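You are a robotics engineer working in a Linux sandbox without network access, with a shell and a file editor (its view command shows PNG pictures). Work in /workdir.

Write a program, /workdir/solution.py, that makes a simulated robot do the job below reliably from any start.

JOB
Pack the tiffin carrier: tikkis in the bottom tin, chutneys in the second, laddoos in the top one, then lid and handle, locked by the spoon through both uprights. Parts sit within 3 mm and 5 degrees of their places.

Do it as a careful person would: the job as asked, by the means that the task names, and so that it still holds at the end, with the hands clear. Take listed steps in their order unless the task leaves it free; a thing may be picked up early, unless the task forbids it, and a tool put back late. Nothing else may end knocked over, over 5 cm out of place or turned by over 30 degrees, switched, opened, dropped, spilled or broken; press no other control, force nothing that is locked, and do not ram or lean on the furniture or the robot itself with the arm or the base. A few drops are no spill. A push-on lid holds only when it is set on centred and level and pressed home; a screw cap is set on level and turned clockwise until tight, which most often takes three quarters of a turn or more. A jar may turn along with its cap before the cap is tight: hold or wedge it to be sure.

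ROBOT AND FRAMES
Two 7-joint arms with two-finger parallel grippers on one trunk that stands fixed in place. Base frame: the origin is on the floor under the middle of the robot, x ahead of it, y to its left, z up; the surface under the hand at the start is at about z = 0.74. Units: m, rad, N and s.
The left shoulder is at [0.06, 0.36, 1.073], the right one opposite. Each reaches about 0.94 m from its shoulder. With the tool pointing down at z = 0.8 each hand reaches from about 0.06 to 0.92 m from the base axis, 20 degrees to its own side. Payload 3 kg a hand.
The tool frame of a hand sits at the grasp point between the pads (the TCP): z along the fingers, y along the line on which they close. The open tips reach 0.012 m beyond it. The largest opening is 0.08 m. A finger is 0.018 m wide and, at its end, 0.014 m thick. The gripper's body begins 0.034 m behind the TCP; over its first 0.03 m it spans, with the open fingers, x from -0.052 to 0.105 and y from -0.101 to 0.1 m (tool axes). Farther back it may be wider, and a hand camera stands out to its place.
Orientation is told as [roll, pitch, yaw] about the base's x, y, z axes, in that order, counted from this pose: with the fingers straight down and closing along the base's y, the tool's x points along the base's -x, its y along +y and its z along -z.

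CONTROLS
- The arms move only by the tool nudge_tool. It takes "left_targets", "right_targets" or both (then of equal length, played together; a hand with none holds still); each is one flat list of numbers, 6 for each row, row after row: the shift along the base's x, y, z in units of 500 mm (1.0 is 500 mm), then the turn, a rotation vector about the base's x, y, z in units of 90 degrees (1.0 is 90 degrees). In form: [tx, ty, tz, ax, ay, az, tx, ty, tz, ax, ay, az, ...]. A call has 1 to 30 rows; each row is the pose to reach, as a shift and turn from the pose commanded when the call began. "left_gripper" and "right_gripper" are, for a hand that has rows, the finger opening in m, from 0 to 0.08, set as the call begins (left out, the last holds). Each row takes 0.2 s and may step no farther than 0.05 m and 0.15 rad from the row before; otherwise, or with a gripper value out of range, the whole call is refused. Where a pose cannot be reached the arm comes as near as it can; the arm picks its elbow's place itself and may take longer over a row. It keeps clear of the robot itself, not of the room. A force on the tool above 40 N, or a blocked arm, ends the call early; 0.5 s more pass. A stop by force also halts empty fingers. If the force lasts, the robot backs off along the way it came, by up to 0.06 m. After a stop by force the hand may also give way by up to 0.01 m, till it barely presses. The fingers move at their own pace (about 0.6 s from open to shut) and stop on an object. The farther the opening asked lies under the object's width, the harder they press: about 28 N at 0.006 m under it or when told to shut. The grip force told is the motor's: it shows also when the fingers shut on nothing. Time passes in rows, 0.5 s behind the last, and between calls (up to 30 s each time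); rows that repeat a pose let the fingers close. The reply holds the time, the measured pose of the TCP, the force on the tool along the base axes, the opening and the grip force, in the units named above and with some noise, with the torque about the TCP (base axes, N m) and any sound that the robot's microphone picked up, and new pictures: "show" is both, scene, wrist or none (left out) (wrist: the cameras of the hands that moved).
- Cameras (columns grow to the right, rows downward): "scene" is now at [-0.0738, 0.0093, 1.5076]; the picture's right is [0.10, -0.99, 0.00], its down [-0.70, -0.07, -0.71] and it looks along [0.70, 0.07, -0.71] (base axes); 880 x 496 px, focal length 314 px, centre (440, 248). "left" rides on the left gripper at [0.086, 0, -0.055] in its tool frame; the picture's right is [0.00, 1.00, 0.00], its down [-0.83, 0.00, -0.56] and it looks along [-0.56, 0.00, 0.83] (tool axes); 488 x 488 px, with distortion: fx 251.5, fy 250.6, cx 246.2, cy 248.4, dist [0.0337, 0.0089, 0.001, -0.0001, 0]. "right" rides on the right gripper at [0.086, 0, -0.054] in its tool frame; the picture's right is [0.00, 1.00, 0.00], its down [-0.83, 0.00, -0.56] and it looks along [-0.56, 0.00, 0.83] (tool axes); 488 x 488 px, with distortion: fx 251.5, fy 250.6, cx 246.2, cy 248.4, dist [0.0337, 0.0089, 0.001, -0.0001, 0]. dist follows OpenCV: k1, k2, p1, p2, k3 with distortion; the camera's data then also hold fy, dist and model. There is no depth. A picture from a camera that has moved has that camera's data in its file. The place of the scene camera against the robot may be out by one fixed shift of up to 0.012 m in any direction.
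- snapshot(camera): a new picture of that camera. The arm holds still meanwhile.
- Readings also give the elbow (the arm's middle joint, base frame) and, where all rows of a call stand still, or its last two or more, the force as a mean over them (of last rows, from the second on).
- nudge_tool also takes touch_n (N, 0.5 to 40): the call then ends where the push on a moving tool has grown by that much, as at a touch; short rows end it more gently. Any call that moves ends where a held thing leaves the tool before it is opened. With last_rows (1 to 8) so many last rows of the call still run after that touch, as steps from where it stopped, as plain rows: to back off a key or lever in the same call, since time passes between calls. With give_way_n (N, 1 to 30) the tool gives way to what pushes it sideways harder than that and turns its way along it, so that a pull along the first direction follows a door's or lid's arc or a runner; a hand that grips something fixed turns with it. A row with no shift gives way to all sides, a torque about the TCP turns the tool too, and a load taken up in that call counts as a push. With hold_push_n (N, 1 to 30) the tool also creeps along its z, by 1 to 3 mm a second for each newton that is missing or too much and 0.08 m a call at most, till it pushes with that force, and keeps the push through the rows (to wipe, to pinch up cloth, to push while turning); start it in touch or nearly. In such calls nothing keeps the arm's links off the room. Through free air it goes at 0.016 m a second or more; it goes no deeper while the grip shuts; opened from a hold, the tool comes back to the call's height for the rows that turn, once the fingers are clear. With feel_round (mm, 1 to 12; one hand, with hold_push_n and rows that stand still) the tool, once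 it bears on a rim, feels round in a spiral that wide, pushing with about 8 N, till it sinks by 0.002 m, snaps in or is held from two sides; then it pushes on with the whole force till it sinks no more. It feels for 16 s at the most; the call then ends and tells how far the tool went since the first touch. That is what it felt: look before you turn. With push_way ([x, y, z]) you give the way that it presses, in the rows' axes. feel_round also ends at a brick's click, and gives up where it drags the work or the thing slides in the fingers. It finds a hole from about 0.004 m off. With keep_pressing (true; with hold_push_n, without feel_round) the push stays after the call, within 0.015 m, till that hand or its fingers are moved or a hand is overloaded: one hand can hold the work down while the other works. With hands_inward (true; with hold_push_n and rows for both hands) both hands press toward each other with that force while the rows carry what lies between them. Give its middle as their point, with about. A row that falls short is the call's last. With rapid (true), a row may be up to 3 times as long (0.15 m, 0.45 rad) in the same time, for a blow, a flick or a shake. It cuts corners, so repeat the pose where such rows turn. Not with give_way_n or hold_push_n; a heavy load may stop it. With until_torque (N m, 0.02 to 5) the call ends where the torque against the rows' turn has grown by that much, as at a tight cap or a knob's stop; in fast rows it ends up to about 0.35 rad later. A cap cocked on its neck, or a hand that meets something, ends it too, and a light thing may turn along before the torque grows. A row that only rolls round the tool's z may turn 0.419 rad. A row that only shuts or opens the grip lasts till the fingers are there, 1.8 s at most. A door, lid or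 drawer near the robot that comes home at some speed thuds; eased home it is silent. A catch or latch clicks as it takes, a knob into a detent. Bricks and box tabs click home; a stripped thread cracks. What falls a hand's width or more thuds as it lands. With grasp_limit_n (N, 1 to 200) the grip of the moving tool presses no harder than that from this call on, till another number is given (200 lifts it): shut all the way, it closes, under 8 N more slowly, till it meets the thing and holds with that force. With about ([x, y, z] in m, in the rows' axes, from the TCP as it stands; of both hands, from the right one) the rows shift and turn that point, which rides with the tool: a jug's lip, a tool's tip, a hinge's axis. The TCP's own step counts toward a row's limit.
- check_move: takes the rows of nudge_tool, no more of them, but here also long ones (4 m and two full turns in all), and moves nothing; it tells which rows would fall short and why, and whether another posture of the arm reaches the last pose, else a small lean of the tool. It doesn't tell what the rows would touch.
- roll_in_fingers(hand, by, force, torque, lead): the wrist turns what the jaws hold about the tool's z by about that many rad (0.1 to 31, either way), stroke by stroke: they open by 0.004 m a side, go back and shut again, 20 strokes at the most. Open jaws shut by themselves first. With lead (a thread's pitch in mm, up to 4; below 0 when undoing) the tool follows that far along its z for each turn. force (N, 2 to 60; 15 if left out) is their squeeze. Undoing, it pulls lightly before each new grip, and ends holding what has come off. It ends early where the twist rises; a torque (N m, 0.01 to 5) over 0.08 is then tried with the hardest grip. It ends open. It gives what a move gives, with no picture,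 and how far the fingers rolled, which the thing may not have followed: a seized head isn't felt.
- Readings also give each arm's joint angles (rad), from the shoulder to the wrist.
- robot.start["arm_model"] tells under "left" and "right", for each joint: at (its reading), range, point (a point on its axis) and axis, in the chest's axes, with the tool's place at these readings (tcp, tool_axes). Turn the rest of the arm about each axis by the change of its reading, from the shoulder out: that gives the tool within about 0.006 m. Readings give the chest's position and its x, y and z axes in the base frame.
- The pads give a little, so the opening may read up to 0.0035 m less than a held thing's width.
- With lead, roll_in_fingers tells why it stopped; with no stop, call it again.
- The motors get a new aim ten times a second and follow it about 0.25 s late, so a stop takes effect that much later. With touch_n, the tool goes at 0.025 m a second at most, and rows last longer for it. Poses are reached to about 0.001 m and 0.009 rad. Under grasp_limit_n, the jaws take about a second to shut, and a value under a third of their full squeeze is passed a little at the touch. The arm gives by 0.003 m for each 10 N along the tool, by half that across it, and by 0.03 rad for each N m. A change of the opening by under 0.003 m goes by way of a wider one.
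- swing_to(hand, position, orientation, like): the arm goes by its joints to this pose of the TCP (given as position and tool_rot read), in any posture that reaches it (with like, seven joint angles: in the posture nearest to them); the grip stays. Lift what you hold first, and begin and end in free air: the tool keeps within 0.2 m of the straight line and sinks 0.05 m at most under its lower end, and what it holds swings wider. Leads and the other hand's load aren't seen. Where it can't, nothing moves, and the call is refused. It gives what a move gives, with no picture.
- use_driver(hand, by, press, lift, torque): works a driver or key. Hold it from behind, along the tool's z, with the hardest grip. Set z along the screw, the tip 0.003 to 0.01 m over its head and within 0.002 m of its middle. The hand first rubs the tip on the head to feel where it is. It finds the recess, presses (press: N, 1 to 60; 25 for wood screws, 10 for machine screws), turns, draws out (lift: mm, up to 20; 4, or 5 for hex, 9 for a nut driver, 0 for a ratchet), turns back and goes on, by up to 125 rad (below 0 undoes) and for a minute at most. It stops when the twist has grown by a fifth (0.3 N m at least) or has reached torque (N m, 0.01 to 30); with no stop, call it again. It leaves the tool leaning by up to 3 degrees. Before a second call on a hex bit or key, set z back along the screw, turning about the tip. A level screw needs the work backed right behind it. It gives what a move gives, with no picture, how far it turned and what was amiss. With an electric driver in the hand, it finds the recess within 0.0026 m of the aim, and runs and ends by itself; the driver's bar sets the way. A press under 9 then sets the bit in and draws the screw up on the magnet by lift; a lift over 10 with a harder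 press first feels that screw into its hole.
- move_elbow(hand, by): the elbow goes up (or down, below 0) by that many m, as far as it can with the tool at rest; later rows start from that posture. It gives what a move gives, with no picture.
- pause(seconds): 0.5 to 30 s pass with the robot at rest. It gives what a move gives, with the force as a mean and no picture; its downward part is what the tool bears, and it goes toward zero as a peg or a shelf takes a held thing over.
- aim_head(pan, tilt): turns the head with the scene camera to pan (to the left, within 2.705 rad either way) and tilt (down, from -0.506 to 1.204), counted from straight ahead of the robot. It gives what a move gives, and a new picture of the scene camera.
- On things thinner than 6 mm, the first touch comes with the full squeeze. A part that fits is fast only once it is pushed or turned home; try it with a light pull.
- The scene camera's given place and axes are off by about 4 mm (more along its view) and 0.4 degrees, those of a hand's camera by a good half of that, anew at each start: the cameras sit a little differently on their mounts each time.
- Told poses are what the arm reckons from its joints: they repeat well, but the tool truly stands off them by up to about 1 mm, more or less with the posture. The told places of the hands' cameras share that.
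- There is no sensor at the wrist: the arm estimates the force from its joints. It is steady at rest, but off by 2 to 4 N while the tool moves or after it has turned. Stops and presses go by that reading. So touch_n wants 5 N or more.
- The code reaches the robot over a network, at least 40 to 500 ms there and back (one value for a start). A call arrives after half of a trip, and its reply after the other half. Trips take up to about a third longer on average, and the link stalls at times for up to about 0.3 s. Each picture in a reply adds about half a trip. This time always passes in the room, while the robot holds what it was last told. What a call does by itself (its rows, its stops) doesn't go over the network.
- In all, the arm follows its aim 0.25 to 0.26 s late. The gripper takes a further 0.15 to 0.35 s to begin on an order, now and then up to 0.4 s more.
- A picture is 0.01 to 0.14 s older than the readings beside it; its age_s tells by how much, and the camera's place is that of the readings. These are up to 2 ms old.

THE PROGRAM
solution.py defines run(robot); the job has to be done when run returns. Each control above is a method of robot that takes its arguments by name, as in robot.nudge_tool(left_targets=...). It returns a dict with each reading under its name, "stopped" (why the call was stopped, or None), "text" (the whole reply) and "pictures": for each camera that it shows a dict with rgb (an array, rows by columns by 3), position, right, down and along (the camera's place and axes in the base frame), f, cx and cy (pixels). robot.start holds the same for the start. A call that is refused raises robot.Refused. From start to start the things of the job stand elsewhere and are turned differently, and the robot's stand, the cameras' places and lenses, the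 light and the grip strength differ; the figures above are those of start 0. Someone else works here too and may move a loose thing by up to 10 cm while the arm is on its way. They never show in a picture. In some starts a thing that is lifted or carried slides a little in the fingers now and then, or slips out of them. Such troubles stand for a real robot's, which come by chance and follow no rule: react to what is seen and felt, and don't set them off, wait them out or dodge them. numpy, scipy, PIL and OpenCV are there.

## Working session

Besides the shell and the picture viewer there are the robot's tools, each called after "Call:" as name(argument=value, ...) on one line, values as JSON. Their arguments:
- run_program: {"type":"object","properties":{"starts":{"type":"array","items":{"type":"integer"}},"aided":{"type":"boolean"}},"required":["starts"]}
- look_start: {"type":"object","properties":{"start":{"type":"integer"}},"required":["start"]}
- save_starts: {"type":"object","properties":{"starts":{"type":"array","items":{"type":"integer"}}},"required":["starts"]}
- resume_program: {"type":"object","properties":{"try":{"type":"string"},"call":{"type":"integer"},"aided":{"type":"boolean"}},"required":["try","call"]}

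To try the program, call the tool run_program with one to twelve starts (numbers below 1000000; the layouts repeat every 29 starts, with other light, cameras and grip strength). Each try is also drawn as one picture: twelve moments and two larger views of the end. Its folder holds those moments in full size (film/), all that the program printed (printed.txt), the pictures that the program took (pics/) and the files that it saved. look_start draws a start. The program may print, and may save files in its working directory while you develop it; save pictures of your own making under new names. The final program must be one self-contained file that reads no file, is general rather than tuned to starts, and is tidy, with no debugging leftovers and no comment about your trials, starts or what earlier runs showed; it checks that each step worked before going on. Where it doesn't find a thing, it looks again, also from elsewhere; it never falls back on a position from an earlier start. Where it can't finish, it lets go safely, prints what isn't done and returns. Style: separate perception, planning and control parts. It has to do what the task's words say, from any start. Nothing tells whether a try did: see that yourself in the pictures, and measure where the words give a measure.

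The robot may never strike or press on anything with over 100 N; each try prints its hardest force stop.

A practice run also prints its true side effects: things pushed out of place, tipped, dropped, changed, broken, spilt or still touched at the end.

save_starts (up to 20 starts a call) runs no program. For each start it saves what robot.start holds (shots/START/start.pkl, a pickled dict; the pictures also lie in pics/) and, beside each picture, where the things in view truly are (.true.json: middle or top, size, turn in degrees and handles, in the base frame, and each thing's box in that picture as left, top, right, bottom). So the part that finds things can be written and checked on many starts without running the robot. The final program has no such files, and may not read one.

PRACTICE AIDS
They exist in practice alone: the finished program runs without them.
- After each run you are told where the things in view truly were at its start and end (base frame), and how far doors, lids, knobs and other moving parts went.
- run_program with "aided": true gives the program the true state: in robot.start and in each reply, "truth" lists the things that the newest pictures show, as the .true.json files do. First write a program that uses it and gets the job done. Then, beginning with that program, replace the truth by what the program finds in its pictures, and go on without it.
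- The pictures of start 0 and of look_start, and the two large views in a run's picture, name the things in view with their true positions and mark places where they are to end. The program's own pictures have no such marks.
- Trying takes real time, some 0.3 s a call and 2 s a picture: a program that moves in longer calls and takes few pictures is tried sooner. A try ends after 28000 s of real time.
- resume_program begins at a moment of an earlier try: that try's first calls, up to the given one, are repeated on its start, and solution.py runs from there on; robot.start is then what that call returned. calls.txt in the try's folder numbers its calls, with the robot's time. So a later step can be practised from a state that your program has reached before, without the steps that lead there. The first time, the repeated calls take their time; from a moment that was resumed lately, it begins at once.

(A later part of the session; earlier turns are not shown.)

```bash
cd /workdir && cat src/40_find.py
```

```text
# ============================================================================
# Perception: finding the things
# ============================================================================

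CELL, MAP_ORIGIN, MAP_SIZE = 0.002, np.array([0.36, -0.66]), (400, 768)
MAP_POINTS = np.dstack([MAP_ORIGIN + CELL * np.dstack(np.indices(MAP_SIZE)), np.zeros(MAP_SIZE)])
UPRIGHT = [np.eye(3)]
TUMBLED = UPRIGHT + [turn(tilt * DEG * heading(way)) for tilt in (11, 22, 33, 44)
                     for way in ticks(0, 2 * np.pi, 12 / tilt)[1:]]


def cells_of(points, finer=1):
    """Index of the table map's cell under each point; the map's border stands for beyond."""
    return tuple(((points[..., k] - MAP_ORIGIN[k]) * (finer / CELL) + 0.5).astype(int)
                 .clip(0, finer * MAP_SIZE[k] - 1) for k in (0, 1))


def peaks(scores, count, apart):
    """The highest cells of a table map that lie apart, each with its place and score."""
    scores = scores.astype(np.float32)
    for _ in range(count):
        cell = np.unravel_index(scores.argmax(), MAP_SIZE)
        yield cell, MAP_ORIGIN + CELL * np.array(cell), scores[cell]
        cv2.circle(scores, (int(cell[1]), int(cell[0])), round(apart / CELL), -1e9, -1)


class Overlay:
    """Several views laid over one another on level planes, to search the whole table."""

    def __init__(self, views, explained=()):
        """The edges of the explained things are left out of the search."""
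        self.views, self._spectra = views, {}
        self.edges = [view.edge_rays([visible_edges(thing.shape.edges, thing.pose, view)
                                      for thing in explained]) for view in views]

    def spectrum(self, z):
        """Fourier transform of the views' edges on a plane, as doubled-angle complex numbers."""
        if z not in self._spectra:
            field, voters = np.zeros(MAP_SIZE, np.complex64), np.zeros(MAP_SIZE, np.float32)
            for view, (strength, rays) in zip(self.views, self.edges):
                if view.eye[2] > z + 0.05:
                    a, b = view.eye + rays * ((z - view.eye[2]) / rays[..., 2:])
                    way = (b - a) @ [1, 1j, 0]
                    np.add.at(field, cells_of((a + b) / 2), strength * (way / abs(way)) ** 2
                              * np.minimum(abs(way) / CELL, 1))
                    shown = view.shows(MAP_POINTS[4::8, 4::8] + z * Z)
                    voters += np.kron(shown, np.ones((8, 8), bool))
            field[[0, -1]] = field[:, [0, -1]] = 0
            field = ndimage.gaussian_filter(field, 0.9) / (voters + 1.5)
            self._spectra[z] = fft.fft2(field)
        return self._spectra[z]

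    def search(self, shape, heights, turns=UPRIGHT, count=4, where=True):
        """Poses, of the given heights and turns, at which a shape's edges are best borne out."""
        best, choice = np.zeros(MAP_SIZE), np.zeros((*MAP_SIZE, 2), int)
        for which, rotation in enumerate(turns):
            edges = moved_edges(make_pose(rotation=rotation), shape.edges((50 * Z - X) @ rotation))
            edges = edges[np.abs(edges[:, 5]) < 0.5]
            layers, stencils = np.rint(edges[:, 2] / 0.003).astype(int), {}
            for layer in set(layers):
                part, stencil = edges[layers == layer], np.zeros(MAP_SIZE, np.complex64)
                np.add.at(stencil, tuple(np.rint(part[:, :2] / CELL).astype(int).T),
                          (part[:, 3:5] @ [1, 1j]) ** 2)
                stencils[layer] = fft.fft2(stencil).conj()
            for k, z in enumerate(heights):
                scores = fft.ifft2(sum(self.spectrum(round(z + 0.003 * layer, 3)) * stencil
                                       for layer, stencil in stencils.items())).real
                choice[scores > best] = k, which
                best = np.maximum(best, scores)
        return [make_pose((*place, heights[choice[cell][0]]), turns[choice[cell][1]])
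                for cell, place, _ in peaks(best * where, count, 0.06)]

    def patches(self, tint, z, count, where):
        """Middles of the patches that have a colour in many of the views that show them."""
        votes, voters = np.zeros(MAP_SIZE), np.zeros(MAP_SIZE)
        for view in self.views:
            pixels = cv2.resize(view.project(MAP_POINTS[2::5, 1::3] + z * Z), MAP_SIZE[::-1])
            free = view.sample(view.free, pixels) / 255
            votes += free * view.sample(view.tinted(tint).mask, pixels) / 255
            voters += free
        solid = (votes > 0.3 * np.maximum(voters, 2)).astype(np.uint8)
        depth = cv2.GaussianBlur(cv2.distanceTransform(solid, cv2.DIST_L2, 5), (0, 0), 1) * CELL
        return [np.array([*place, z]) for _, place, size in peaks(depth * where, count, 0.028)
                if size > 0.003]


def spread_of(shift=0.01, height=0.005, tilt=0.1, yaw=0.2):
    return [shift, shift, height, tilt, tilt, yaw]


FLAT = spread_of(height=1e-5, tilt=1e-5)
STANDING = spread_of(height=0.0005, tilt=0.01, yaw=0.05)
STANDING_FLAT = spread_of(height=0.0004, tilt=0.002, yaw=0.05)
LYING = spread_of(height=0.0002, tilt=0.001, yaw=0.001)


def away_from(things, distance):
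    """Mask of the table map's cells that are at least that far from the things."""
    places = MAP_POINTS[..., :2]
    return np.all([norm(places - thing.position[:2]) > distance for thing in things], 0)


def nearest_views(views, point, count, blockers=()):
    showing = [view for view in views if view.shows(point[None], blockers)[0]]
    return sorted(showing, key=lambda view: norm(view.eye - point))[:count]


def best_fit(shape, poses, views, spread, blockers=()):
    """The best of the fits that begin at the given poses."""
    views = [view.tinted(shape.tint) for view in views]
    fits = [fit_edges(shape.edges, pose, views, spread, blockers=blockers) for pose in poses]
    return max(fits, key=Fit.merit)


def leanings(pose, angles, count):
    """The pose, leaning by each of the angles to so many sides."""
    return [stepped(pose, np.r_[0, 0, 0, angle * heading(2 * np.pi * k / count)])
            for angle in angles for k in range(count)]


def pick_apart(found, counts, apart, least):
    """Turns the best (shape, fit) pairs into things: so many of a shape, none in another's place."""
    things = []
    for shape, fit in sorted(found, key=lambda pair: -pair[1].support):
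        if (fit.support > least and fit.count > 30
                and sum(thing.shape is shape for thing in things) < counts[shape]
                and all(norm(thing.position - fit.pose[:3, 3]) > apart for thing in things)):
            things.append(Thing(shape, fit.pose))
            things[-1].fit = fit  # DBG
    return things


def seat(frame, level):
    """Where a part of the stack belongs in the frame."""
    return frame.pose @ make_pose(SEAT_HEIGHTS[level] * Z)


def fit_vessel(shape, pose, views, blockers=()):
    """A tin or the lid near a pose, upright or leaning."""
    grid = pose_grid(pose, x=(0.009, 0.003), y=(0.009, 0.003), z=(0.012, 0.004),
                     rx=(10 * DEG, 5 * DEG), ry=(10 * DEG, 5 * DEG))
    starts = distinct(rank_poses(shape.edges, grid, views, most=60), 3, 0.006)
    return best_fit(shape, [pose, *starts], views, spread_of(), blockers)


def find_frame(overlay, stack, last):
    """The frame's pose, known by its uprights and by the vessels that are stacked in it."""
    vessels = list(zip([part.shape for part in stack if part.shape in (TIN, LID)], SEAT_HEIGHTS))
    shape, height = [(FRAME, 0.0), *vessels][-1]
    found = []
    for pose in overlay.search(shape, [TABLE_Z + height], count=3) + ([last.pose] if last else []):
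        views = nearest_views(overlay.views, pose[:3, 3], 8)
        start = level_pose((*pose[:2, 3], TABLE_Z), 90 * DEG)
        hidden = [Thing(vessel, shifted(start, z * Z)) for vessel, z in vessels]
        start = rank_poses(UPRIGHTS, pose_grid(start, rz=(90 * DEG, 1.5 * DEG)), views)[0]
        frame = best_fit(FRAME, [start], views, FLAT, hidden)
        posts = fit_edges(UPRIGHTS, frame.pose, views, FLAT, (2,), hidden)
        if posts.support > 0.3:
            found.append((posts.support * frame.support, frame.pose))
    print("frames", [(round(s, 2), p[:2, 3].round(3).tolist()) for s, p in found])  # DBG
    return max(found, key=lambda entry: entry[0], default=(0, None))[1]


def find_vessels(overlay, counts, known, heights, turns=UPRIGHT, where=True):
    """The tins and the lid that stand about at one of the heights."""
    found = []
    for shape in filter(counts.get, counts):
        for pose in overlay.search(shape, heights, turns, 2 + counts[shape], where):
            fit = fit_vessel(shape, pose, nearest_views(overlay.views, pose[:3, 3], 6), known)
            if (min(heights) - 0.004 < fit.pose[2, 3] < max(heights) + 0.008
                    and all(norm(thing.position - fit.pose[:3, 3]) > 0.012
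                            for thing in known if thing.shape is not FRAME)):
                found.append((shape, fit))
    return pick_apart(found, counts, 0.1, 0.4)


def find_furnishings(overlay, known):
    """The two mats, and the card that stands behind them."""
    things, yaws = [], [turn(yaw * DEG * Z) for yaw in range(-30, 31)]
    ahead = MAP_POINTS[..., 0]
    for _ in MATS:
        poses = overlay.search(MATS[0], [TABLE_Z], yaws, 6,
                               away_from(things, 0.35) & (ahead > 0.6) & (ahead < 0.9))
        found = [(shape, best_fit(shape, [pose @ make_pose(y * Y) for pose in poses for y in ys],
                                  overlay.views, FLAT, known))
                 for shape, ys in zip(MATS, [(0,), (-0.01, 0.01)])]
        things += pick_apart(found, dict.fromkeys(MATS, 1), 1.0, 0.35)
    poses = [rank_poses(CARD.edges, pose_grid(pose, x=(0.009, 0.003), y=(0.15, 0.003)), overlay.views)[0]
             for pose in overlay.search(CARD, [TABLE_Z], yaws, 4, ahead > 0.89)]
    return things + pick_apart([(CARD, best_fit(CARD, poses, overlay.views, FLAT, known))],
                               {CARD: 1}, 0, 0.3)


def find_tool(overlay, shape, known):
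    """The handle or the spoon, on the rests or else lying lower."""
    turns = [turn(yaw * DEG * Z) for yaw in np.arange(0, 360 if shape is SPOON else 180, 1.5)]
    spread = [0.01, 0.01, 0.005, 0.002 if shape is SPOON else 0.1, 0.05, 0.2]
    for heights in ([REST_Z], [TABLE_Z, TABLE_Z + 0.006, MAT_Z, MAT_Z + 0.006]):
        fits = [best_fit(shape, pose_grid(pose, ry=(3 * DEG, 3 * DEG))[1:],
                         nearest_views(overlay.views, pose[:3, 3], 6), spread, known)
                for pose in overlay.search(shape, heights, turns, 6)]
        if found := pick_apart([(shape, fit) for fit in fits], {shape: 1}, 0, 0.6):
            return found
    return []


def find_food(overlay, counts, z, known, where, least=0.58):
    """Pieces of food that rest at about that height, within a mask of the table map."""
    found = []
    for tint in dict.fromkeys(shape.tint for shape in counts):
        shapes = [shape for shape in counts if shape.tint == tint]
        above = 0.009 if tint == "orange" else 0.023
        for place in overlay.patches(tint, z + above, 7 + sum(map(counts.get, shapes)), where):
            views = nearest_views(overlay.views, place, 5, known)
            for shape in shapes:
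                tinted = [view.tinted(tint) for view in views]
                grid = pose_grid(level_pose((*place[:2], z + shape.height / 2)),
                                 x=(0.012, 0.003), y=(0.012, 0.003), z=(0.015, 0.003))
                start = rank_poses(shape.edges, grid, tinted, 2.0, known, 30)[0]
                fit = best_fit(shape, [start, *leanings(start, shape.tilts, 6)], views,
                               spread_of(tilt=0.3, yaw=1e-3), known)
                if abs(fit.pose[2, 3] - start[2, 3]) < 0.012:
                    found.append((shape, fit))
    return pick_apart(found, counts, 0.022, least)


def follow(thing, views, blockers, spread, shaded=False):
    """Finds a thing again near where it was. Tells whether it is there."""
    shape, faint = thing.shape, thing.shape is FRAME_TOP
    views, model = [view.tinted(shape.tint) for view in views], shape.far_edges if shaded else shape.edges
    grid = pose_grid(thing.pose, x=(spread[0], 0.0015), y=(spread[1], 0.0015),
                     rz=(spread[5] * (shape.name == "frame"), 0.015))
    starts = distinct(rank_poses(model, grid, views, blockers=blockers), 3 if faint else 1, 0.002)
    fit = max((fit_edges(model, start, views, spread, blockers=blockers)
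               for start in [thing.pose, *starts]),
              key=lambda fit: fit.merit() - 20 * faint * flat_distance(fit.pose, thing.pose))
    print("follow", thing.shape.name, (step_between(thing.pose, fit.pose) * 1e3).round(1), round(fit.support, 2), fit.count)  # DBG
    if fit.support < (0.28 if faint else 0.4) or fit.count < 12:
        return False
    thing.pose = fit.pose
    return True


def fit_in_hand(shape, in_hand, tool, views, blockers=()):
    """Where a held thing is in the tool frame, or None if the views don't show it there."""
    back, views = inverse(in_hand), [view.tinted(shape.tint) for view in views]
    if shape.tint:
        spread = [2e-5, 2e-4, 5e-4, 1e-3, 1e-3, 1e-3]
        grid = [shifted(tool, -sag * Z) for sag in [0, *ticks(-0.004, 0.012, 0.001)]]
    elif shape is SPOON:
        spread = [2e-3, 2e-3, 2e-3, 0.002, 0.05, 0.01] if len(views) > 1 else [1e-3, 2e-5, 1e-3, 1e-3, 0.05, 1e-4]
        grid = pose_grid(tool, x=(0.003, 0.003), z=(0.004, 0.001), ry=(12 * DEG, 0.5 * DEG))
    else:
        spread = [2e-3, 1e-4, 2e-3, 0.03, 0.05, 0.002]
        grid = pose_grid(tool, x=(0.004, 0.002), z=(0.006, 0.002), rx=(7.5 * DEG, 1.5 * DEG),
                         ry=(9 * DEG, 1.5 * DEG))

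    def model(eye):
        return moved_edges(in_hand, shape.edges(apply(back, eye)))

    starts = distinct(rank_poses(model, grid, views, 2.0, blockers, 70), 3, 0.003)
    fits = [fit_edges(model, start, views, spread, blockers=blockers) for start in [tool, *starts]]
    fit = max(fits, key=lambda fit: fit.support + 0.15 * (fit is fits[0])
              - 15 * norm(step_between(tool, fit.pose)[:3]))
    print("in hand", shape.name, (step_between(np.eye(4), inverse(tool) @ fit.pose) * 1e3).round(1), round(fit.support, 2), fit.count)  # DBG
    return inverse(tool) @ fit.pose @ in_hand if fit.support > 0.25 else None


def find_on_stack(scene, views):
    """The next part of the stack if it lies on the carrier, however far it has gone home."""
    level, blockers = len(scene.stack), [scene.frame, *scene.stack]
    shape, home = STACK[level], seat(scene.frame, level)

    def best_of(grid, spread):
        starts = distinct(rank_poses(shape.edges, grid, views, blockers=blockers), 5, 0.003)
        return best_fit(shape, starts, views, spread, blockers)

    if shape is SPOON:
        hole = make_pose(-UPRIGHT_X * X)
        slants = pose_grid(home @ hole @ make_pose(rotation=turn(-5 * DEG * Y)),
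                           ry=(6 * DEG, DEG), rz=(4 * DEG, DEG)) @ inverse(hole)
        depths = pose_grid(make_pose(-0.05 * X), x=(0.05, 0.002))
        fit = max(best_of(pose_grid(home, x=(0.02, 0.001), y=(0.003, 0.0015)),
                          [0.01, 0.001, 0.001, 0.002, 0.002, 0.002]),
                  best_of(np.vstack([slant @ depths for slant in slants]),
                          [0.01, 0.01, 0.005, 0.002, 0.05, 0.05]), key=Fit.merit)
    else:
        fit = best_of(pose_grid(shifted(home, 0.01 * Z), z=(0.012, 0.002), rx=(12 * DEG, 3 * DEG),
                                ry=(10 * DEG, 2 * DEG)), spread_of(tilt=0.05, yaw=0.05))
    print("on stack", shape.name, (step_between(np.eye(4), inverse(home) @ fit.pose) * 1e3).round(1), round(fit.support, 2), fit.count)  # DBG
    return pick_apart([(shape, fit)] * int(fit.pose[2, 3] > home[2, 3] - 0.004), {shape: 1}, 0, 0.5)


def levelled(pose, z=None):
    position = pose[:3, 3] if z is None else (*pose[:2, 3], z)
    return make_pose(position, turn_onto(pose[:3, 2], Z) @ pose[:3, :3])


class Scene:
    """Everything on the table: the carrier as far as it is built, and what lies about."""

    def __init__(self):
        self.frame = None
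        self.stack = []  # the parts that are known to sit in the frame
        self.packed = []  # the food in the top tin
        self.loose, self.furnishings = [], []

    def find_all(self, views):
        """Finds the carrier and the loose things anew. Tells whether the frame was seen."""
        overlay, level = Overlay(views), len(self.stack)
        pose = find_frame(overlay, self.stack, self.frame)
        if pose is None:
            return False
        self.frame = self.frame or Thing(FRAME, pose)
        self.move_carrier(pose)
        self.loose = find_on_stack(self, nearest_views(views, seat(self.frame, level)[:3, 3], 6))
        self.loose += find_vessels(overlay, self.missing(TIN, LID), self.blockers(),
                                   ticks(TABLE_Z, MAT_Z, 0.007), where=away_from([self.frame], 0.1))
        if len(self.furnishings) <= len(MATS):
            self.furnishings = []
            self.furnishings = find_furnishings(overlay, self.things)
        if any(self.missing(TIN, LID).values()):
            heights = TABLE_Z + np.arange(0.006, max(0.07, SEAT_HEIGHTS[level] + 0.04), 0.009)
            self.loose += find_vessels(Overlay(views, self.things), self.missing(TIN, LID),
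                                       self.blockers(), heights, TUMBLED)
        blockers = self.blockers()
        wanted = {shape: len(places) for menu in MENU[max(0, level - 1):]
                  for shape, places in menu.items()}
        self.loose += find_food(overlay, wanted, MAT_Z, blockers, away_from(self.stack, TIN_RADIUS))
        for shape, count in self.missing(HANDLE, SPOON).items():
            self.loose += find_tool(overlay, shape, blockers) if count else []
        for thing in self.loose:
            self.rest(thing)
        return True

    def find_uprights(self, views, top):
        """Measures the frame beside its topmost part, just measured. Tells whether it is there."""
        tips, top_pose = Thing(FRAME_TOP, self.frame.pose.copy()), top.pose
        if flat_distance(tips.pose, top_pose) < 0.008:
            tips.pose[:2, 3] = top_pose[:2, 3]
        if found := follow(tips, views, self.blockers(self.frame), STANDING_FLAT):
            self.move_carrier(levelled(tips.pose, TABLE_Z))
            top.pose = top_pose
        return found

    def count_packed(self, overlay):
        """Finds the food in the top tin."""
        tin, floor = self.stack[-1], self.tin_floor()[2, 3]
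        wanted = {shape: len(places) for shape, places in self.menu().items()}
        self.packed = find_food(overlay, wanted, floor + 0.006, [self.frame, tin],
                                ~away_from([tin], TIN_RADIUS), least=0.45)
        for food in self.packed:
            flat = Thing(food.shape, level_pose((*food.position[:2], floor + food.shape.height / 2)))
            if (food.position[2] < flat.position[2] + 0.009
                    and follow(flat, overlay.views, [self.frame, tin], FLAT, shaded=True)):
                food.pose = flat.pose
        print("packed", [(f.shape.name, (apply(inverse(self.tin_floor()), f.position) * 1e3).round(1).tolist(), round(tilt_of(f.pose) / DEG)) for f in self.packed])  # DBG

    def move_carrier(self, pose):
        """Gives the frame a new pose; what it holds goes along."""
        change = pose @ inverse(self.frame.pose)
        for thing in self.stack + self.packed:
            thing.pose = change @ thing.pose
        self.frame.pose = pose

    @property
    def things(self):
        carrier = [self.frame, *self.stack, *self.packed] if self.frame else []
        return carrier + self.loose + self.furnishings

    def besides(self, *left_out):
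        return [thing for thing in self.things if thing not in left_out]

    def loose_ones(self, *shapes):
        return [thing for thing in self.loose if thing.shape in shapes]

    def missing(self, *shapes):
        """How many parts of each shape have not been found."""
        found = [thing.shape for thing in self.things]
        return {shape: STACK.count(shape) - found.count(shape) for shape in shapes}

    def blockers(self, thing=None):
        """What may hide a thing from a camera."""
        return [other for other in self.besides(thing) if other.shape not in MATS and (
            thing is None or flat_distance(thing.pose, other.pose) < 0.17)]

    def floor_z(self, points):
        """The height of the table or the mat under points."""
        points = np.asarray(points) * (1, 1, 0) + (TABLE_Z + 0.001) * Z
        covered = np.zeros(points.shape[:-1], bool)
        for mat in self.furnishings:
            if mat.shape in MATS:
                covered |= mat.hides(100 * Z, points)
        return np.where(covered, MAT_Z, TABLE_Z)

    def lay_flat(self, food):
        food.pose = levelled(food.pose, self.floor_z(food.position) + food.shape.height / 2)

    def rest(self, thing):
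        """Levels a thing's pose where the thing must be lying flat on what is under it."""
        shape = thing.shape
        if shape.tint:
            floors = self.floor_z(thing.position + revolved([(0, 0), (shape.radius - 0.003, 0)]))
            if (floors[0] == floors.max()
                    and abs(thing.position[2] - floors[0] - shape.height / 2) < 0.005
                    and tilt_of(thing.pose) < (40 if shape is LADDOO else 24) * DEG):
                self.lay_flat(thing)
        elif tilt_of(thing.pose) < 3 * DEG and shape is not SPOON:
            z = min((TABLE_Z, MAT_Z, REST_Z), key=lambda z: abs(z - thing.position[2]))
            thing.pose = levelled(thing.pose, z if abs(z - thing.position[2]) < 0.003 else None)

    def menu(self):
        return MENU[len(self.stack) - 1]

    def lacking(self):
        """The kinds of food of which the top tin has too few."""
        packed = [food.shape for food in self.packed]
        return [shape for shape, places in self.menu().items() if packed.count(shape) < len(places)]

    def tin_floor(self):
        """The pose of the top tin's floor, with the frame's axes."""
        floor = seat(self.frame, len(self.stack) - 1) @ make_pose(TIN_FLOOR * Z)
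        floor[:2, 3] = self.stack[-1].position[:2]
        return floor

    def arrived(self):
        """The next part of the stack if it lies on the carrier, else None."""
        return next((part for part in self.loose_ones(STACK[len(self.stack)])
                     if flat_distance(part.pose, self.frame.pose) < 0.1
                     and part.position[2] > seat(self.frame, len(self.stack))[2, 3] - 0.02), None)

    def tip_of(self, spoon):
        """How far the spoon's tip lies beyond the frame's middle."""
        return apply(inverse(self.frame.pose) @ spoon.pose, STEM_HALF * X)[0]

    def is_seated(self, part):
        """Whether the next part has gone down on the stack, or the spoon through both holes."""
        off = apply(inverse(seat(self.frame, len(self.stack))), part.position)
        print("seated?", part.shape.name, (off * 1e3).round(1), round(tilt_of(part.pose) / DEG, 1))  # DBG
        if part.shape is SPOON:
            return self.tip_of(part) > UPRIGHT_X + 0.002 and norm(off[1:]) < 0.0055
        most_tilt = (4 if part.shape is HANDLE else 1.6) * DEG
        return norm(off[:2]) < 0.005 and off[2] < 0.0025 and tilt_of(part.pose) < most_tilt
```

```bash
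cd /workdir && cat src/50_plan.py
```

```text
# ============================================================================
# Planning: room and reach
# ============================================================================

SHOULDERS = {"left": np.array([0.06, 0.36, 1.073]), "right": np.array([0.06, -0.36, 1.073])}
MIDDLE_TWIST = {"left": -45 * DEG, "right": 45 * DEG}
CAMERA_PLACE, CAMERA_DEPRESSION = np.array([0.086, 0, -0.054]), 56 * DEG
FINGER_WIDTH = 0.018
CARRY_Z = 0.822
MARGINS = np.array([1, 2, 3, 5, 8, 12, 22])  # sideways clearances, in mm
MARGIN_COSTS = np.array([6, 3.7, 2.2, 1, 0.4, 0.1, 0])
LIFT_COST = 400


def tapered(spacing, *sections):
    """Points on the end and sides of a block whose sections are (z, x from, x to, y from, y to)."""
    def slab(z, x0, x1, y0, y1, filled=False):
        points = Box((x0, y0, z), (x1, y1, z)).skin(spacing)
        rim = np.isin(points[:, 0], (x0, x1)) | np.isin(points[:, 1], (y0, y1))
        return np.unique(points[rim | filled], axis=0)

    return np.vstack([slab(*sections[0], filled=True)] + [
        slab(*section) for a, b in zip(sections, sections[1:])
        for section in np.linspace(a, b, len(ticks(b[0], a[0], spacing)))[1:]])


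FINGER = tapered(0.003, (0.012, -0.009, 0.009, 0, 0.014), (-0.004, -0.009, 0.009, 0, 0.015),
                 (-0.025, -0.0105, 0.0105, 0, 0.0264), (-0.034, -0.0105, 0.0105, 0, 0.0264))
HAND_BODY = np.vstack([
    tapered(0.005, (-0.0335, -0.016, 0.016, -0.099, 0.099), (-0.038, -0.020, 0.020, -0.103, 0.103),
            (-0.107, -0.027, 0.027, -0.103, 0.103)),
    tapered(0.005, *[(z, -0.054, -0.028, -0.018, 0.018) for z in (-0.043, -0.082)]),  # drive
    tapered(0.005, *[(z, 0.071, 0.109, -0.023, 0.023) for z in (-0.046, -0.082)]),  # camera
    tapered(0.005, *[(z, 0.028, 0.075, -0.012, 0.012) for z in (-0.066, -0.09)]),  # its stalk
    tapered(0.005, *[(z, -0.040, 0.040, 0.02, 0.089) for z in (-0.110, -0.145)]),  # wrist's bulge
    Cup(0.047, -0.17, -0.107, -0.107).skin(0.005)])


def hand_points(opening):
    """Points on the hand, in the tool frame."""
    finger = FINGER + opening / 2 * Y
    return np.vstack([finger, finger * (1, -1, 1), HAND_BODY])


def twist_of(side, tools):
    """How far the last joint is from the middle of its range, roughly."""
    yaw = np.arctan2(-tools[..., 1, 0] - tools[..., 0, 1], tools[..., 1, 1] - tools[..., 0, 0])
    return wrap(yaw - bearing(tools[..., :3, 3] - SHOULDERS[side]) - MIDDLE_TWIST[side])


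def wrist_of(side, tools):
    """The middle of the wrist and the axis that it bends about."""
    axis = tools[..., :3, 2]
    behind = tools[..., :3, 3] - 0.207 * axis
    hinge = unit(np.cross(axis, SHOULDERS[side] - behind))
    return behind + 0.088 * np.cross(hinge, axis), hinge


def posture_cost(side, tools):
    """0 for a comfortable pose, more near the arm's limits, infinite beyond them."""
    to_wrist = wrist_of(side, tools)[0] - SHOULDERS[side]
    strains = np.array([(norm(to_wrist) - 0.655) / 0.061, (0.42 - norm(to_wrist)) / 0.15,
                        (abs(twist_of(side, tools)) - 120 * DEG) / (32 * DEG),
                        (-0.2 - (unit(to_wrist) * tools[..., :3, 2]).sum(-1)) / 0.3]).clip(0)
    return np.where(strains.max(0) > 1, np.inf, 3 * (strains ** 2).sum(0)
                    + 0.05 * abs(twist_of(side, tools) + MIDDLE_TWIST[side]))


def rest_poses(things):
    """Where the hands wait: not far beyond the mats, since a wall may stand beside the table."""
    mats = [thing.position[1] for thing in things if thing.shape in MATS]
    asides = {"left": max(mats, default=0) - 0.04, "right": min(mats, default=0) + 0.04}
    ranges = {"left": (0.2, 0.45), "right": (-0.25, 0.0)}
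    return {side: make_pose(SHOULDERS[side] - 0.06 * Z
                            + 0.6 * heading(np.arcsin(np.clip(aside, *ranges[side]) / 0.6)), TOOL_DOWN)
            for side, aside in asides.items()}


class Relief:
    """The height of what stands on the table, per square mm, widened by each of the margins."""

    def __init__(self, things, shunned=()):
        """Tool poses like the shunned ones cost more."""
        self.shunned = shunned
        left, right = (rest[1, 3] for rest in rest_poses(things).values())
        self.lanes = {"left": (right + 0.27, left + 0.03), "right": (right - 0.03, left - 0.27)}
        heights = np.full(2 * np.array(MAP_SIZE), TABLE_Z, np.float32)
        for thing in things:
            skin = thing.skin()
            np.maximum.at(heights, cells_of(skin, 2), skin[:, 2].astype(np.float32))
        layers = []
        for step in np.diff(MARGINS, prepend=0):
            disc = norm(np.dstack(np.mgrid[-step:step + 1, -step:step + 1])) <= step + 0.45
            layers.append(heights := cv2.dilate(heights, disc.astype(np.uint8)))
        self.layers = np.dstack(layers)

    def heights(self, points):
        return self.layers[cells_of(points, 2)]

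    def lifts(self, side, tools, points):
        """Per tool pose and margin: how far a hand with these points must rise to be clear."""
        points = points @ tools[:, :3, :3].transpose(0, 2, 1) + tools[:, None, :3, 3]
        wrist, hinge = wrist_of(side, tools)
        barrel = np.stack([wrist + along * hinge + across * np.cross(hinge, Z) - 0.056 * Z
                           for along in np.linspace(-0.1, 0.1, 7) for across in (-0.02, 0.02)], 1)
        return np.maximum((self.heights(points) - points[..., 2:].astype(np.float32)).max(1) + 0.0012,
                          (self.heights(barrel)[..., -1:] - barrel[..., 2:]).max(1))

    def cheapest(self, side, tools, points, most_lift, extra=0.0):
        """Of several tool poses the best: its cost, the lift that it needs, and its index."""
        costs, lifts = posture_cost(side, tools) + extra, np.zeros(len(tools))
        low, high = self.lanes[side]
        across = np.array([tools[:, 1, 3], wrist_of(side, tools)[0][:, 1]])
        costs[(across.min(0) < low) | (across.max(0) > high)] = np.inf
        for tool in self.shunned:
            costs += 4 * (np.abs(tools - tool) < (0.2, 0.2, 0.2, 0.02)).all((1, 2))
        totals = costs.copy()
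        for thinning, count in [(29, len(tools)), (5, 48), (1, 16)]:
            order = np.argsort(totals)
            kept = order[:count][np.isfinite(totals[order[:count]])]
            totals[:] = np.inf
            if len(kept):
                needed = self.lifts(side, tools[kept], points[::thinning]).clip(0)
                prices = np.where(needed > most_lift, np.inf, MARGIN_COSTS + LIFT_COST * needed)
                totals[kept] = costs[kept] + prices.min(1)
                lifts[kept] = needed[np.arange(len(kept)), prices.argmin(1)]
        return totals.min(), lifts[totals.argmin()], totals.argmin()

    def gate(self, side, tool, points):
        """The roomiest pose a little above a tight one, to come and go by."""
        offsets = revolved([(0, 0.055), (0.004, 0.055), (0.008, 0.055)], 0.005)
        gates = np.array([shifted(tool, offset) for offset in offsets])
        return gates[(self.lifts(side, gates, points) <= 0).sum(1).argmax()]

    def route(self, side, start, goal, points):
        """A path that rises from the start, passes over everything and comes down on the goal."""
        stops = [start, goal]
        twist = twist_of(side, goal) - twist_of(side, start)
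        twist += wrap(bearing(goal[:3, 3] - SHOULDERS[side]) - bearing(start[:3, 3] - SHOULDERS[side]))
        if abs(twist) > 2.4:
            upright = turn(twist / 2 * Z) @ turn_onto(start[:3, 2], -Z) @ start[:3, :3]
            stops.insert(1, make_pose((start[:3, 3] + goal[:3, 3]) / 2, upright))
        path = [start] + [blend(a, b, share) for a, b in zip(stops, stops[1:])
                          for share in np.linspace(0, 1, 21)[1:]]
        needed = [tool[2, 3] + max(0, lift + 0.015, CARRY_Z - apply(tool, points)[:, 2].min())
                  for tool, lift in zip(path, self.lifts(side, np.array(path), points[::3])[:, -1])]
        needed = ndimage.maximum_filter1d(needed, 3)
        needed = np.minimum(np.maximum.accumulate(needed), np.maximum.accumulate(needed[::-1])[::-1])
        return [shifted(tool, (z - tool[2, 3]) * Z) for tool, z in zip(path, needed)] + [goal]


# ============================================================================
# Planning: grips
# ============================================================================

ALL_SPINS = np.arange(0, 360, 3) * DEG
AHEAD = np.arange(-30, 31, 15) * DEG


class Grip:
    """A way to hold a shape: the spot on it, where on the pads that lies, and the hand's lean."""

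    def __init__(self, spot, width, pad=(0, 0, 0), yaw=0, pitch=0, roll=0, spins=ALL_SPINS,
                 force=200, room=0.016, slack=0.0, cost=0.0):
        lean = turn(yaw * DEG * Z) @ turn(roll * DEG * X) @ turn(pitch * DEG * Y)
        self.tool = make_pose(spot, lean @ TOOL_DOWN) @ make_pose(-np.array(pad))
        self.width, self.spins, self.force, self.slack = width, spins, force, slack
        self.opening, self.release = width + room, width + 0.004
        self.cost = cost + (np.hypot(pitch, roll) / 25) ** 2


def food_grips(shape, height, depth, leans, offsets=(0,), cost=0):
    return [Grip(height * Z, 2 * shape.radius, (offset * np.sign(pitch), 0, depth), pitch=pitch,
                 force=10, room=room, slack=0.002, cost=cost + 2 * (room < 0.01) + 300 * offset)
            for pitch in dict.fromkeys([*leans, *(-lean for lean in leans)])
            for offset in offsets for room in (0.016, 0.007)]


def rim_grips(height, depth):
    return [Grip((0, TIN_WALL / 2 - TIN_RADIUS, height - depth), TIN_WALL, pitch=pitch, room=0.014)
            for pitch in range(-40, 41, 10)]


GRIPS = {
    TIKKI: food_grips(TIKKI, 0.0, 0.005, (0, 11, 14, 17, 20, 30, 40, 50, 60), (0, 0.003)),
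    LADDOO: food_grips(LADDOO, 0.0, 0.005, range(0, 64, 9)),
    **dict.fromkeys(CHUTNEYS, food_grips(MINT, 0.012, 0.006, range(0, 73, 8))),
    TIN: rim_grips(TIN_HEIGHT, 0.013),
    LID: rim_grips(LID_HEIGHT, -0.004),
    FRAME: [Grip((UPRIGHT_X, 0, 0.146), 0.0025, yaw=yaw, pitch=pitch, spins=(0, np.pi), room=0.02)
            for yaw in (-90, 90) for pitch in (0, -15, 15, -30, 30)],
    HANDLE: [Grip(GRIP_Z * Z, 2 * GRIP_RADIUS, 0.003 * Z, pitch=pitch, roll=roll, spins=(0, np.pi),
                  room=0.024, cost=abs(pitch) / 15)
             for pitch in (0, -20, 20) for roll in (0, -15, 15, -30, 30, -45, 45)],
    SPOON: [Grip((along - STEM_HALF, 0, STEM_HEIGHT / 2), STEM_WIDTH, depth * Z, pitch=pitch,
                 spins=(0,), room=0.012)
            for along, depth, pitch in [(0.012, 0.004, 0), (0.012, 0.004, -15), (0.0125, 0.0035, -30)]],
}
ENDWISE_GRIPS = [Grip((0, 0, 0), 0.036, 0.005 * Z, roll=side * roll, force=10, slack=0.004)
                 for roll in range(60, 131, 10) for side in (-1, 1)]
RESCUE_GRIPS = {  # for food that lies deep in a tin, in a tight place or toppled
    TIKKI: food_grips(TIKKI, 0.003, 0.009, [0, *range(11, 33, 3)], cost=2),
    LADDOO: food_grips(LADDOO, 0.0, 0.007, range(18, 154, 9), cost=2) + ENDWISE_GRIPS,
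    **dict.fromkeys(CHUTNEYS, food_grips(MINT, 0.003, 0.006, range(72, 177, 8), cost=2) + ENDWISE_GRIPS),
}
SPOON_MIDDLE_GRIPS = [
    Grip((along, 0, STEM_HEIGHT / 2), STEM_WIDTH, 0.005 * Z, yaw=yaw, roll=roll, spins=(0,),
         room=0.012, slack=0.0055, cost=20 * (along + 0.055))
    for along in (-0.055, -0.04, -0.025) for yaw in (0, 180) for roll in range(-32, 33, 8)]


def spun(pose, spins):
    """A pose turned about its own z, by one angle or by each of several."""
    turns = np.tile(np.eye(4), np.shape(spins) + (1, 1))
    turns[..., :3, :3] = turn(np.multiply.outer(spins, Z))
    return pose @ turns


class Transfer:
    """How one hand moves one thing: the grip, the thing's spin at both ends, and lifts."""

    def __init__(self, cost, side, grip, spin, raised, goal, goal_spin, drop):
        self.cost, self.side, self.grip, self.spin, self.raised = cost, side, grip, spin, raised
        self.goal, self.goal_spin, self.drop = goal, goal_spin, drop


def plan_transfer(relief, thing, goals, most_drop=0.0, sides=("right", "left"), grips=None):
    """The cheapest way to bring a thing to one of the goal poses, or None."""
    best = None
    for grip in sorted(grips or GRIPS[thing.shape], key=lambda grip: grip.cost) if goals else []:
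        taking, leaving = hand_points(grip.opening), hand_points(grip.release)
        holds = spun(np.eye(4), grip.spins) @ grip.tool
        for side in sides:
            cost = grip.cost + 0.7 * sides.index(side)
            if best and cost >= best.cost:
                continue
            take, raised, first = relief.cheapest(side, thing.pose @ holds, taking, grip.slack)
            if take == np.inf or best and cost + take >= best.cost:
                continue
            ends = np.vstack([shifted(goal, raised * Z) @ holds for goal in goals])
            tilts = np.repeat([tilt_of(goal) - tilt_of(goals[0]) for goal in goals], len(holds))
            leave, drop, last = relief.cheapest(side, ends, leaving, most_drop, 8 * tilts)
            if cost + take + leave < (best.cost if best else np.inf):
                best = Transfer(cost + take + leave, side, grip, grip.spins[first], raised,
                                last // len(holds), grip.spins[last % len(holds)], drop)
    return best


# ============================================================================
# Planning: places
# ============================================================================

SELF_RIGHTING = 15 * DEG  # food that is let go with this tilt falls upright
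HALF_WAY_UP = 65 * DEG, 105 * DEG  # food that lies head down is turned to such a tilt first


def free_distance(things):
    """Per cell of the table map: how far the nearest of the things is."""
    free = np.ones(MAP_SIZE, np.uint8)
    for thing in things:
        free[cells_of(thing.skin())] = 0
    return cv2.distanceTransform(free, cv2.DIST_L2, 5) * CELL


def working_area(scene, inset):
    """Mask of the table map's cells on the mats or between them, that far in from their ends."""
    corners = np.vstack([mat.skin()[::500] for mat in scene.furnishings if mat.shape in MATS])
    area = np.zeros(MAP_SIZE, np.uint8)
    cv2.fillConvexPoly(area, cv2.convexHull(np.int32(cells_of(corners)).T[:, ::-1].copy()), 1)
    return cv2.distanceTransform(area, cv2.DIST_L2, 5) * CELL > inset


def viewpoint(relief, side, target, distance, depression, azimuths=ALL_SPINS[::5], keep_from=None):
    """A free tool pose from which a hand's camera looks down on a point at about some angle."""
    points = hand_points(0.08)
    other_hand = None if keep_from is None else cKDTree(keep_from)
    for farther in np.linspace(0, 1, 6):
        angle = depression + 0.4 * farther * (40 * DEG - depression)
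        tools = []
        for azimuth, above in itertools.product(azimuths, (0, 12 * DEG, 24 * DEG)):
            pitch = np.clip(angle - above - CAMERA_DEPRESSION, -40 * DEG, 0)
            rotation = turn(azimuth * Z) @ turn(pitch * Y) @ TOOL_DOWN
            sight = np.cos(angle) * heading(azimuth) - np.sin(angle) * Z
            eye = target - (distance + 0.1 * farther) * sight
            tool = make_pose(eye - rotation @ CAMERA_PLACE, rotation)
            if not other_hand or other_hand.query(apply(tool, points[::3]))[0].min() > 0.035:
                tools.append(tool)
        if tools:
            cost, _, best = relief.cheapest(side, np.array(tools), points + 0.015 * Z, 0)
            if cost < np.inf:
                return tools[best]
    return None


def spoon_place(scene):
    """Where the spoon lies with its bowl on one of the handle's rests and its stem on the other."""
    mat = [thing for thing in scene.furnishings if thing.shape is MATS[0]][0]
    first, second = (np.array([x, y, REST_Z - TABLE_Z]) for x, y in HANDLE_RESTS)
    span = norm(second - first)
    slope = make_pose(rotation=turn(BOWL_DEPTH / span * Y))
    return (mat.pose @ level_pose(second, 90 * DEG) @ slope
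            @ make_pose((STEM_HALF + BOWL_LENGTH / 2 - span) * X))


def farther_shoulder():
    """Per cell of the table map: how far the farther one of the shoulders is."""
    return np.max([norm((MAP_POINTS - shoulder)[..., :2]) for shoulder in SHOULDERS.values()], 0)


def frame_stand(scene):
    """Where the empty frame should stand for both arms to work at it; that may be where it is."""
    frame = scene.frame
    beside_mats, beside_parts, beside_all = (
        free_distance(things) - FRAME_RADIUS
        for things in (scene.furnishings, scene.loose_ones(*STACK), scene.loose))
    covered = sum(~away_from([food], FRAME_RADIUS + 0.012 + food.shape.radius)
                  for food in scene.loose if food.shape.tint)
    far, from_left = farther_shoulder(), norm((MAP_POINTS - SHOULDERS["left"])[..., :2])
    costs = (far.clip(0.70) + 2 * (far - 0.81).clip(0) + 2 * (0.6 - from_left).clip(0)
             + 3 * (0.015 - beside_mats).clip(0) + (0.04 - beside_all).clip(0, 0.028)
             + 0.025 * covered + 0.1 * norm((MAP_POINTS - frame.position)[..., :2]))
    askew = wrap(bearing(frame.pose[:3, 0]) - 90 * DEG, np.pi)
    allowed = (beside_mats > 0.006) & (beside_parts > 0.012) & working_area(scene, 0.05)
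    _, place, merit = next(peaks(np.where(allowed, -costs, -9), 1, 0.01))
    if merit == -9 or abs(askew) < 15 * DEG and costs[cells_of(frame.position)] + merit < 0.03:
        return frame.pose
    return level_pose((*place, TABLE_Z), 90 * DEG)


def is_hemmed_in(food, frame, furnishings):
    """Whether the carrier would cover a piece of food, or keep the hands from it in its turn."""
    turn_of_food = [food.shape in menu for menu in MENU].index(True)
    tins = [Thing(TIN, seat(frame, level)) for level in range(turn_of_food + 1)]
    plan = plan_transfer(Relief([frame, *tins, *furnishings]), food, [food.pose])
    return (flat_distance(food.pose, frame.pose) < FRAME_RADIUS + 0.01 + food.shape.radius
            or not plan or plan.cost > 14)


def side_step(scene, thing):
    """A shift, over free table, that takes the carrier away from a thing."""
    room = free_distance(scene.loose + scene.furnishings)
    shifts = revolved([(r, 0) for r in ticks(0, 0.08, 0.01)], 0.01)
    ways = scene.frame.position + np.multiply.outer(np.linspace(0, 1, 9), shifts)
    free = room[cells_of(ways)].min(0) > min(room[cells_of(ways[0, 0])], FRAME_RADIUS + 0.004) - 0.002
    merits = norm((ways[-1] - thing.position)[:, :2]).clip(0, 0.145) - 0.3 * norm(shifts)
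    return shifts[np.argmax(merits * (free & working_area(scene, 0.01)[cells_of(ways[-1])]))]


def parking_places(scene, food, tilt, keep_free):
    """Poses for a piece of food in free, flat places: with a tilt, or none if that is small."""
    others = [other for other in [*scene.besides(food), *keep_free] if other.shape not in MATS]
    frames = [other for other in others if other.shape is FRAME]
    floors, room = scene.floor_z(MAP_POINTS), free_distance(others)
    flat = ndimage.maximum_filter(floors, 35) == ndimage.minimum_filter(floors, 35)
    merits = 3 * room.clip(0, 0.06) + 2 * free_distance(frames).clip(0, 0.1) - farther_shoulder()
    allowed = flat & working_area(scene, 0.005) & (room > food.shape.radius + 0.01)
    places = []
    for cell, place, merit in peaks(np.where(allowed, merits, -9), 3, 0.04):
        upright = level_pose((*place, 0))
        poses = ([upright, *leanings(upright, [tilt], 4)] if tilt <= SELF_RIGHTING
                 else leanings(upright, [tilt], 8))
        for pose in poses if merit > -9 else []:
            lowest = apply(pose, food.shape.skin)[:, 2].min()
            places.append(shifted(pose, (floors[cell] + 0.0015 - lowest) * Z))
    return places


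def food_places(scene, food):
    """The unclaimed places for a piece of food on the top tin's floor, moved to where it fits."""
    shape, back = food.shape, inverse(scene.tin_floor())
    others = [(other.shape, apply(back, other.position)[:2])
              for other in scene.packed if other is not food]
    places = list(np.array(scene.menu()[shape]))
    for kind, spot in others:
        if kind is shape:
            places.pop(norm(places - spot).argmin())
    spots = revolved([(r, 0) for r in ticks(0, TIN_RADIUS - 0.006 - shape.radius, 0.001)], 0.001)
    spots = np.vstack([*places, spots[:, :2]])
    for kind, spot in others:
        spots = spots[norm(spots - spot) > shape.radius + kind.radius + 0.001]
    return [make_pose((*spots[norm(spots - place).argmin()], shape.height / 2))
            for place in places if len(spots)]


def packing_order(food):
    """Food that lies on something else comes first, then the rest from right to left."""
    return food.position[2] < MAT_Z + food.shape.height / 2 + 0.005, food.position[1]
```

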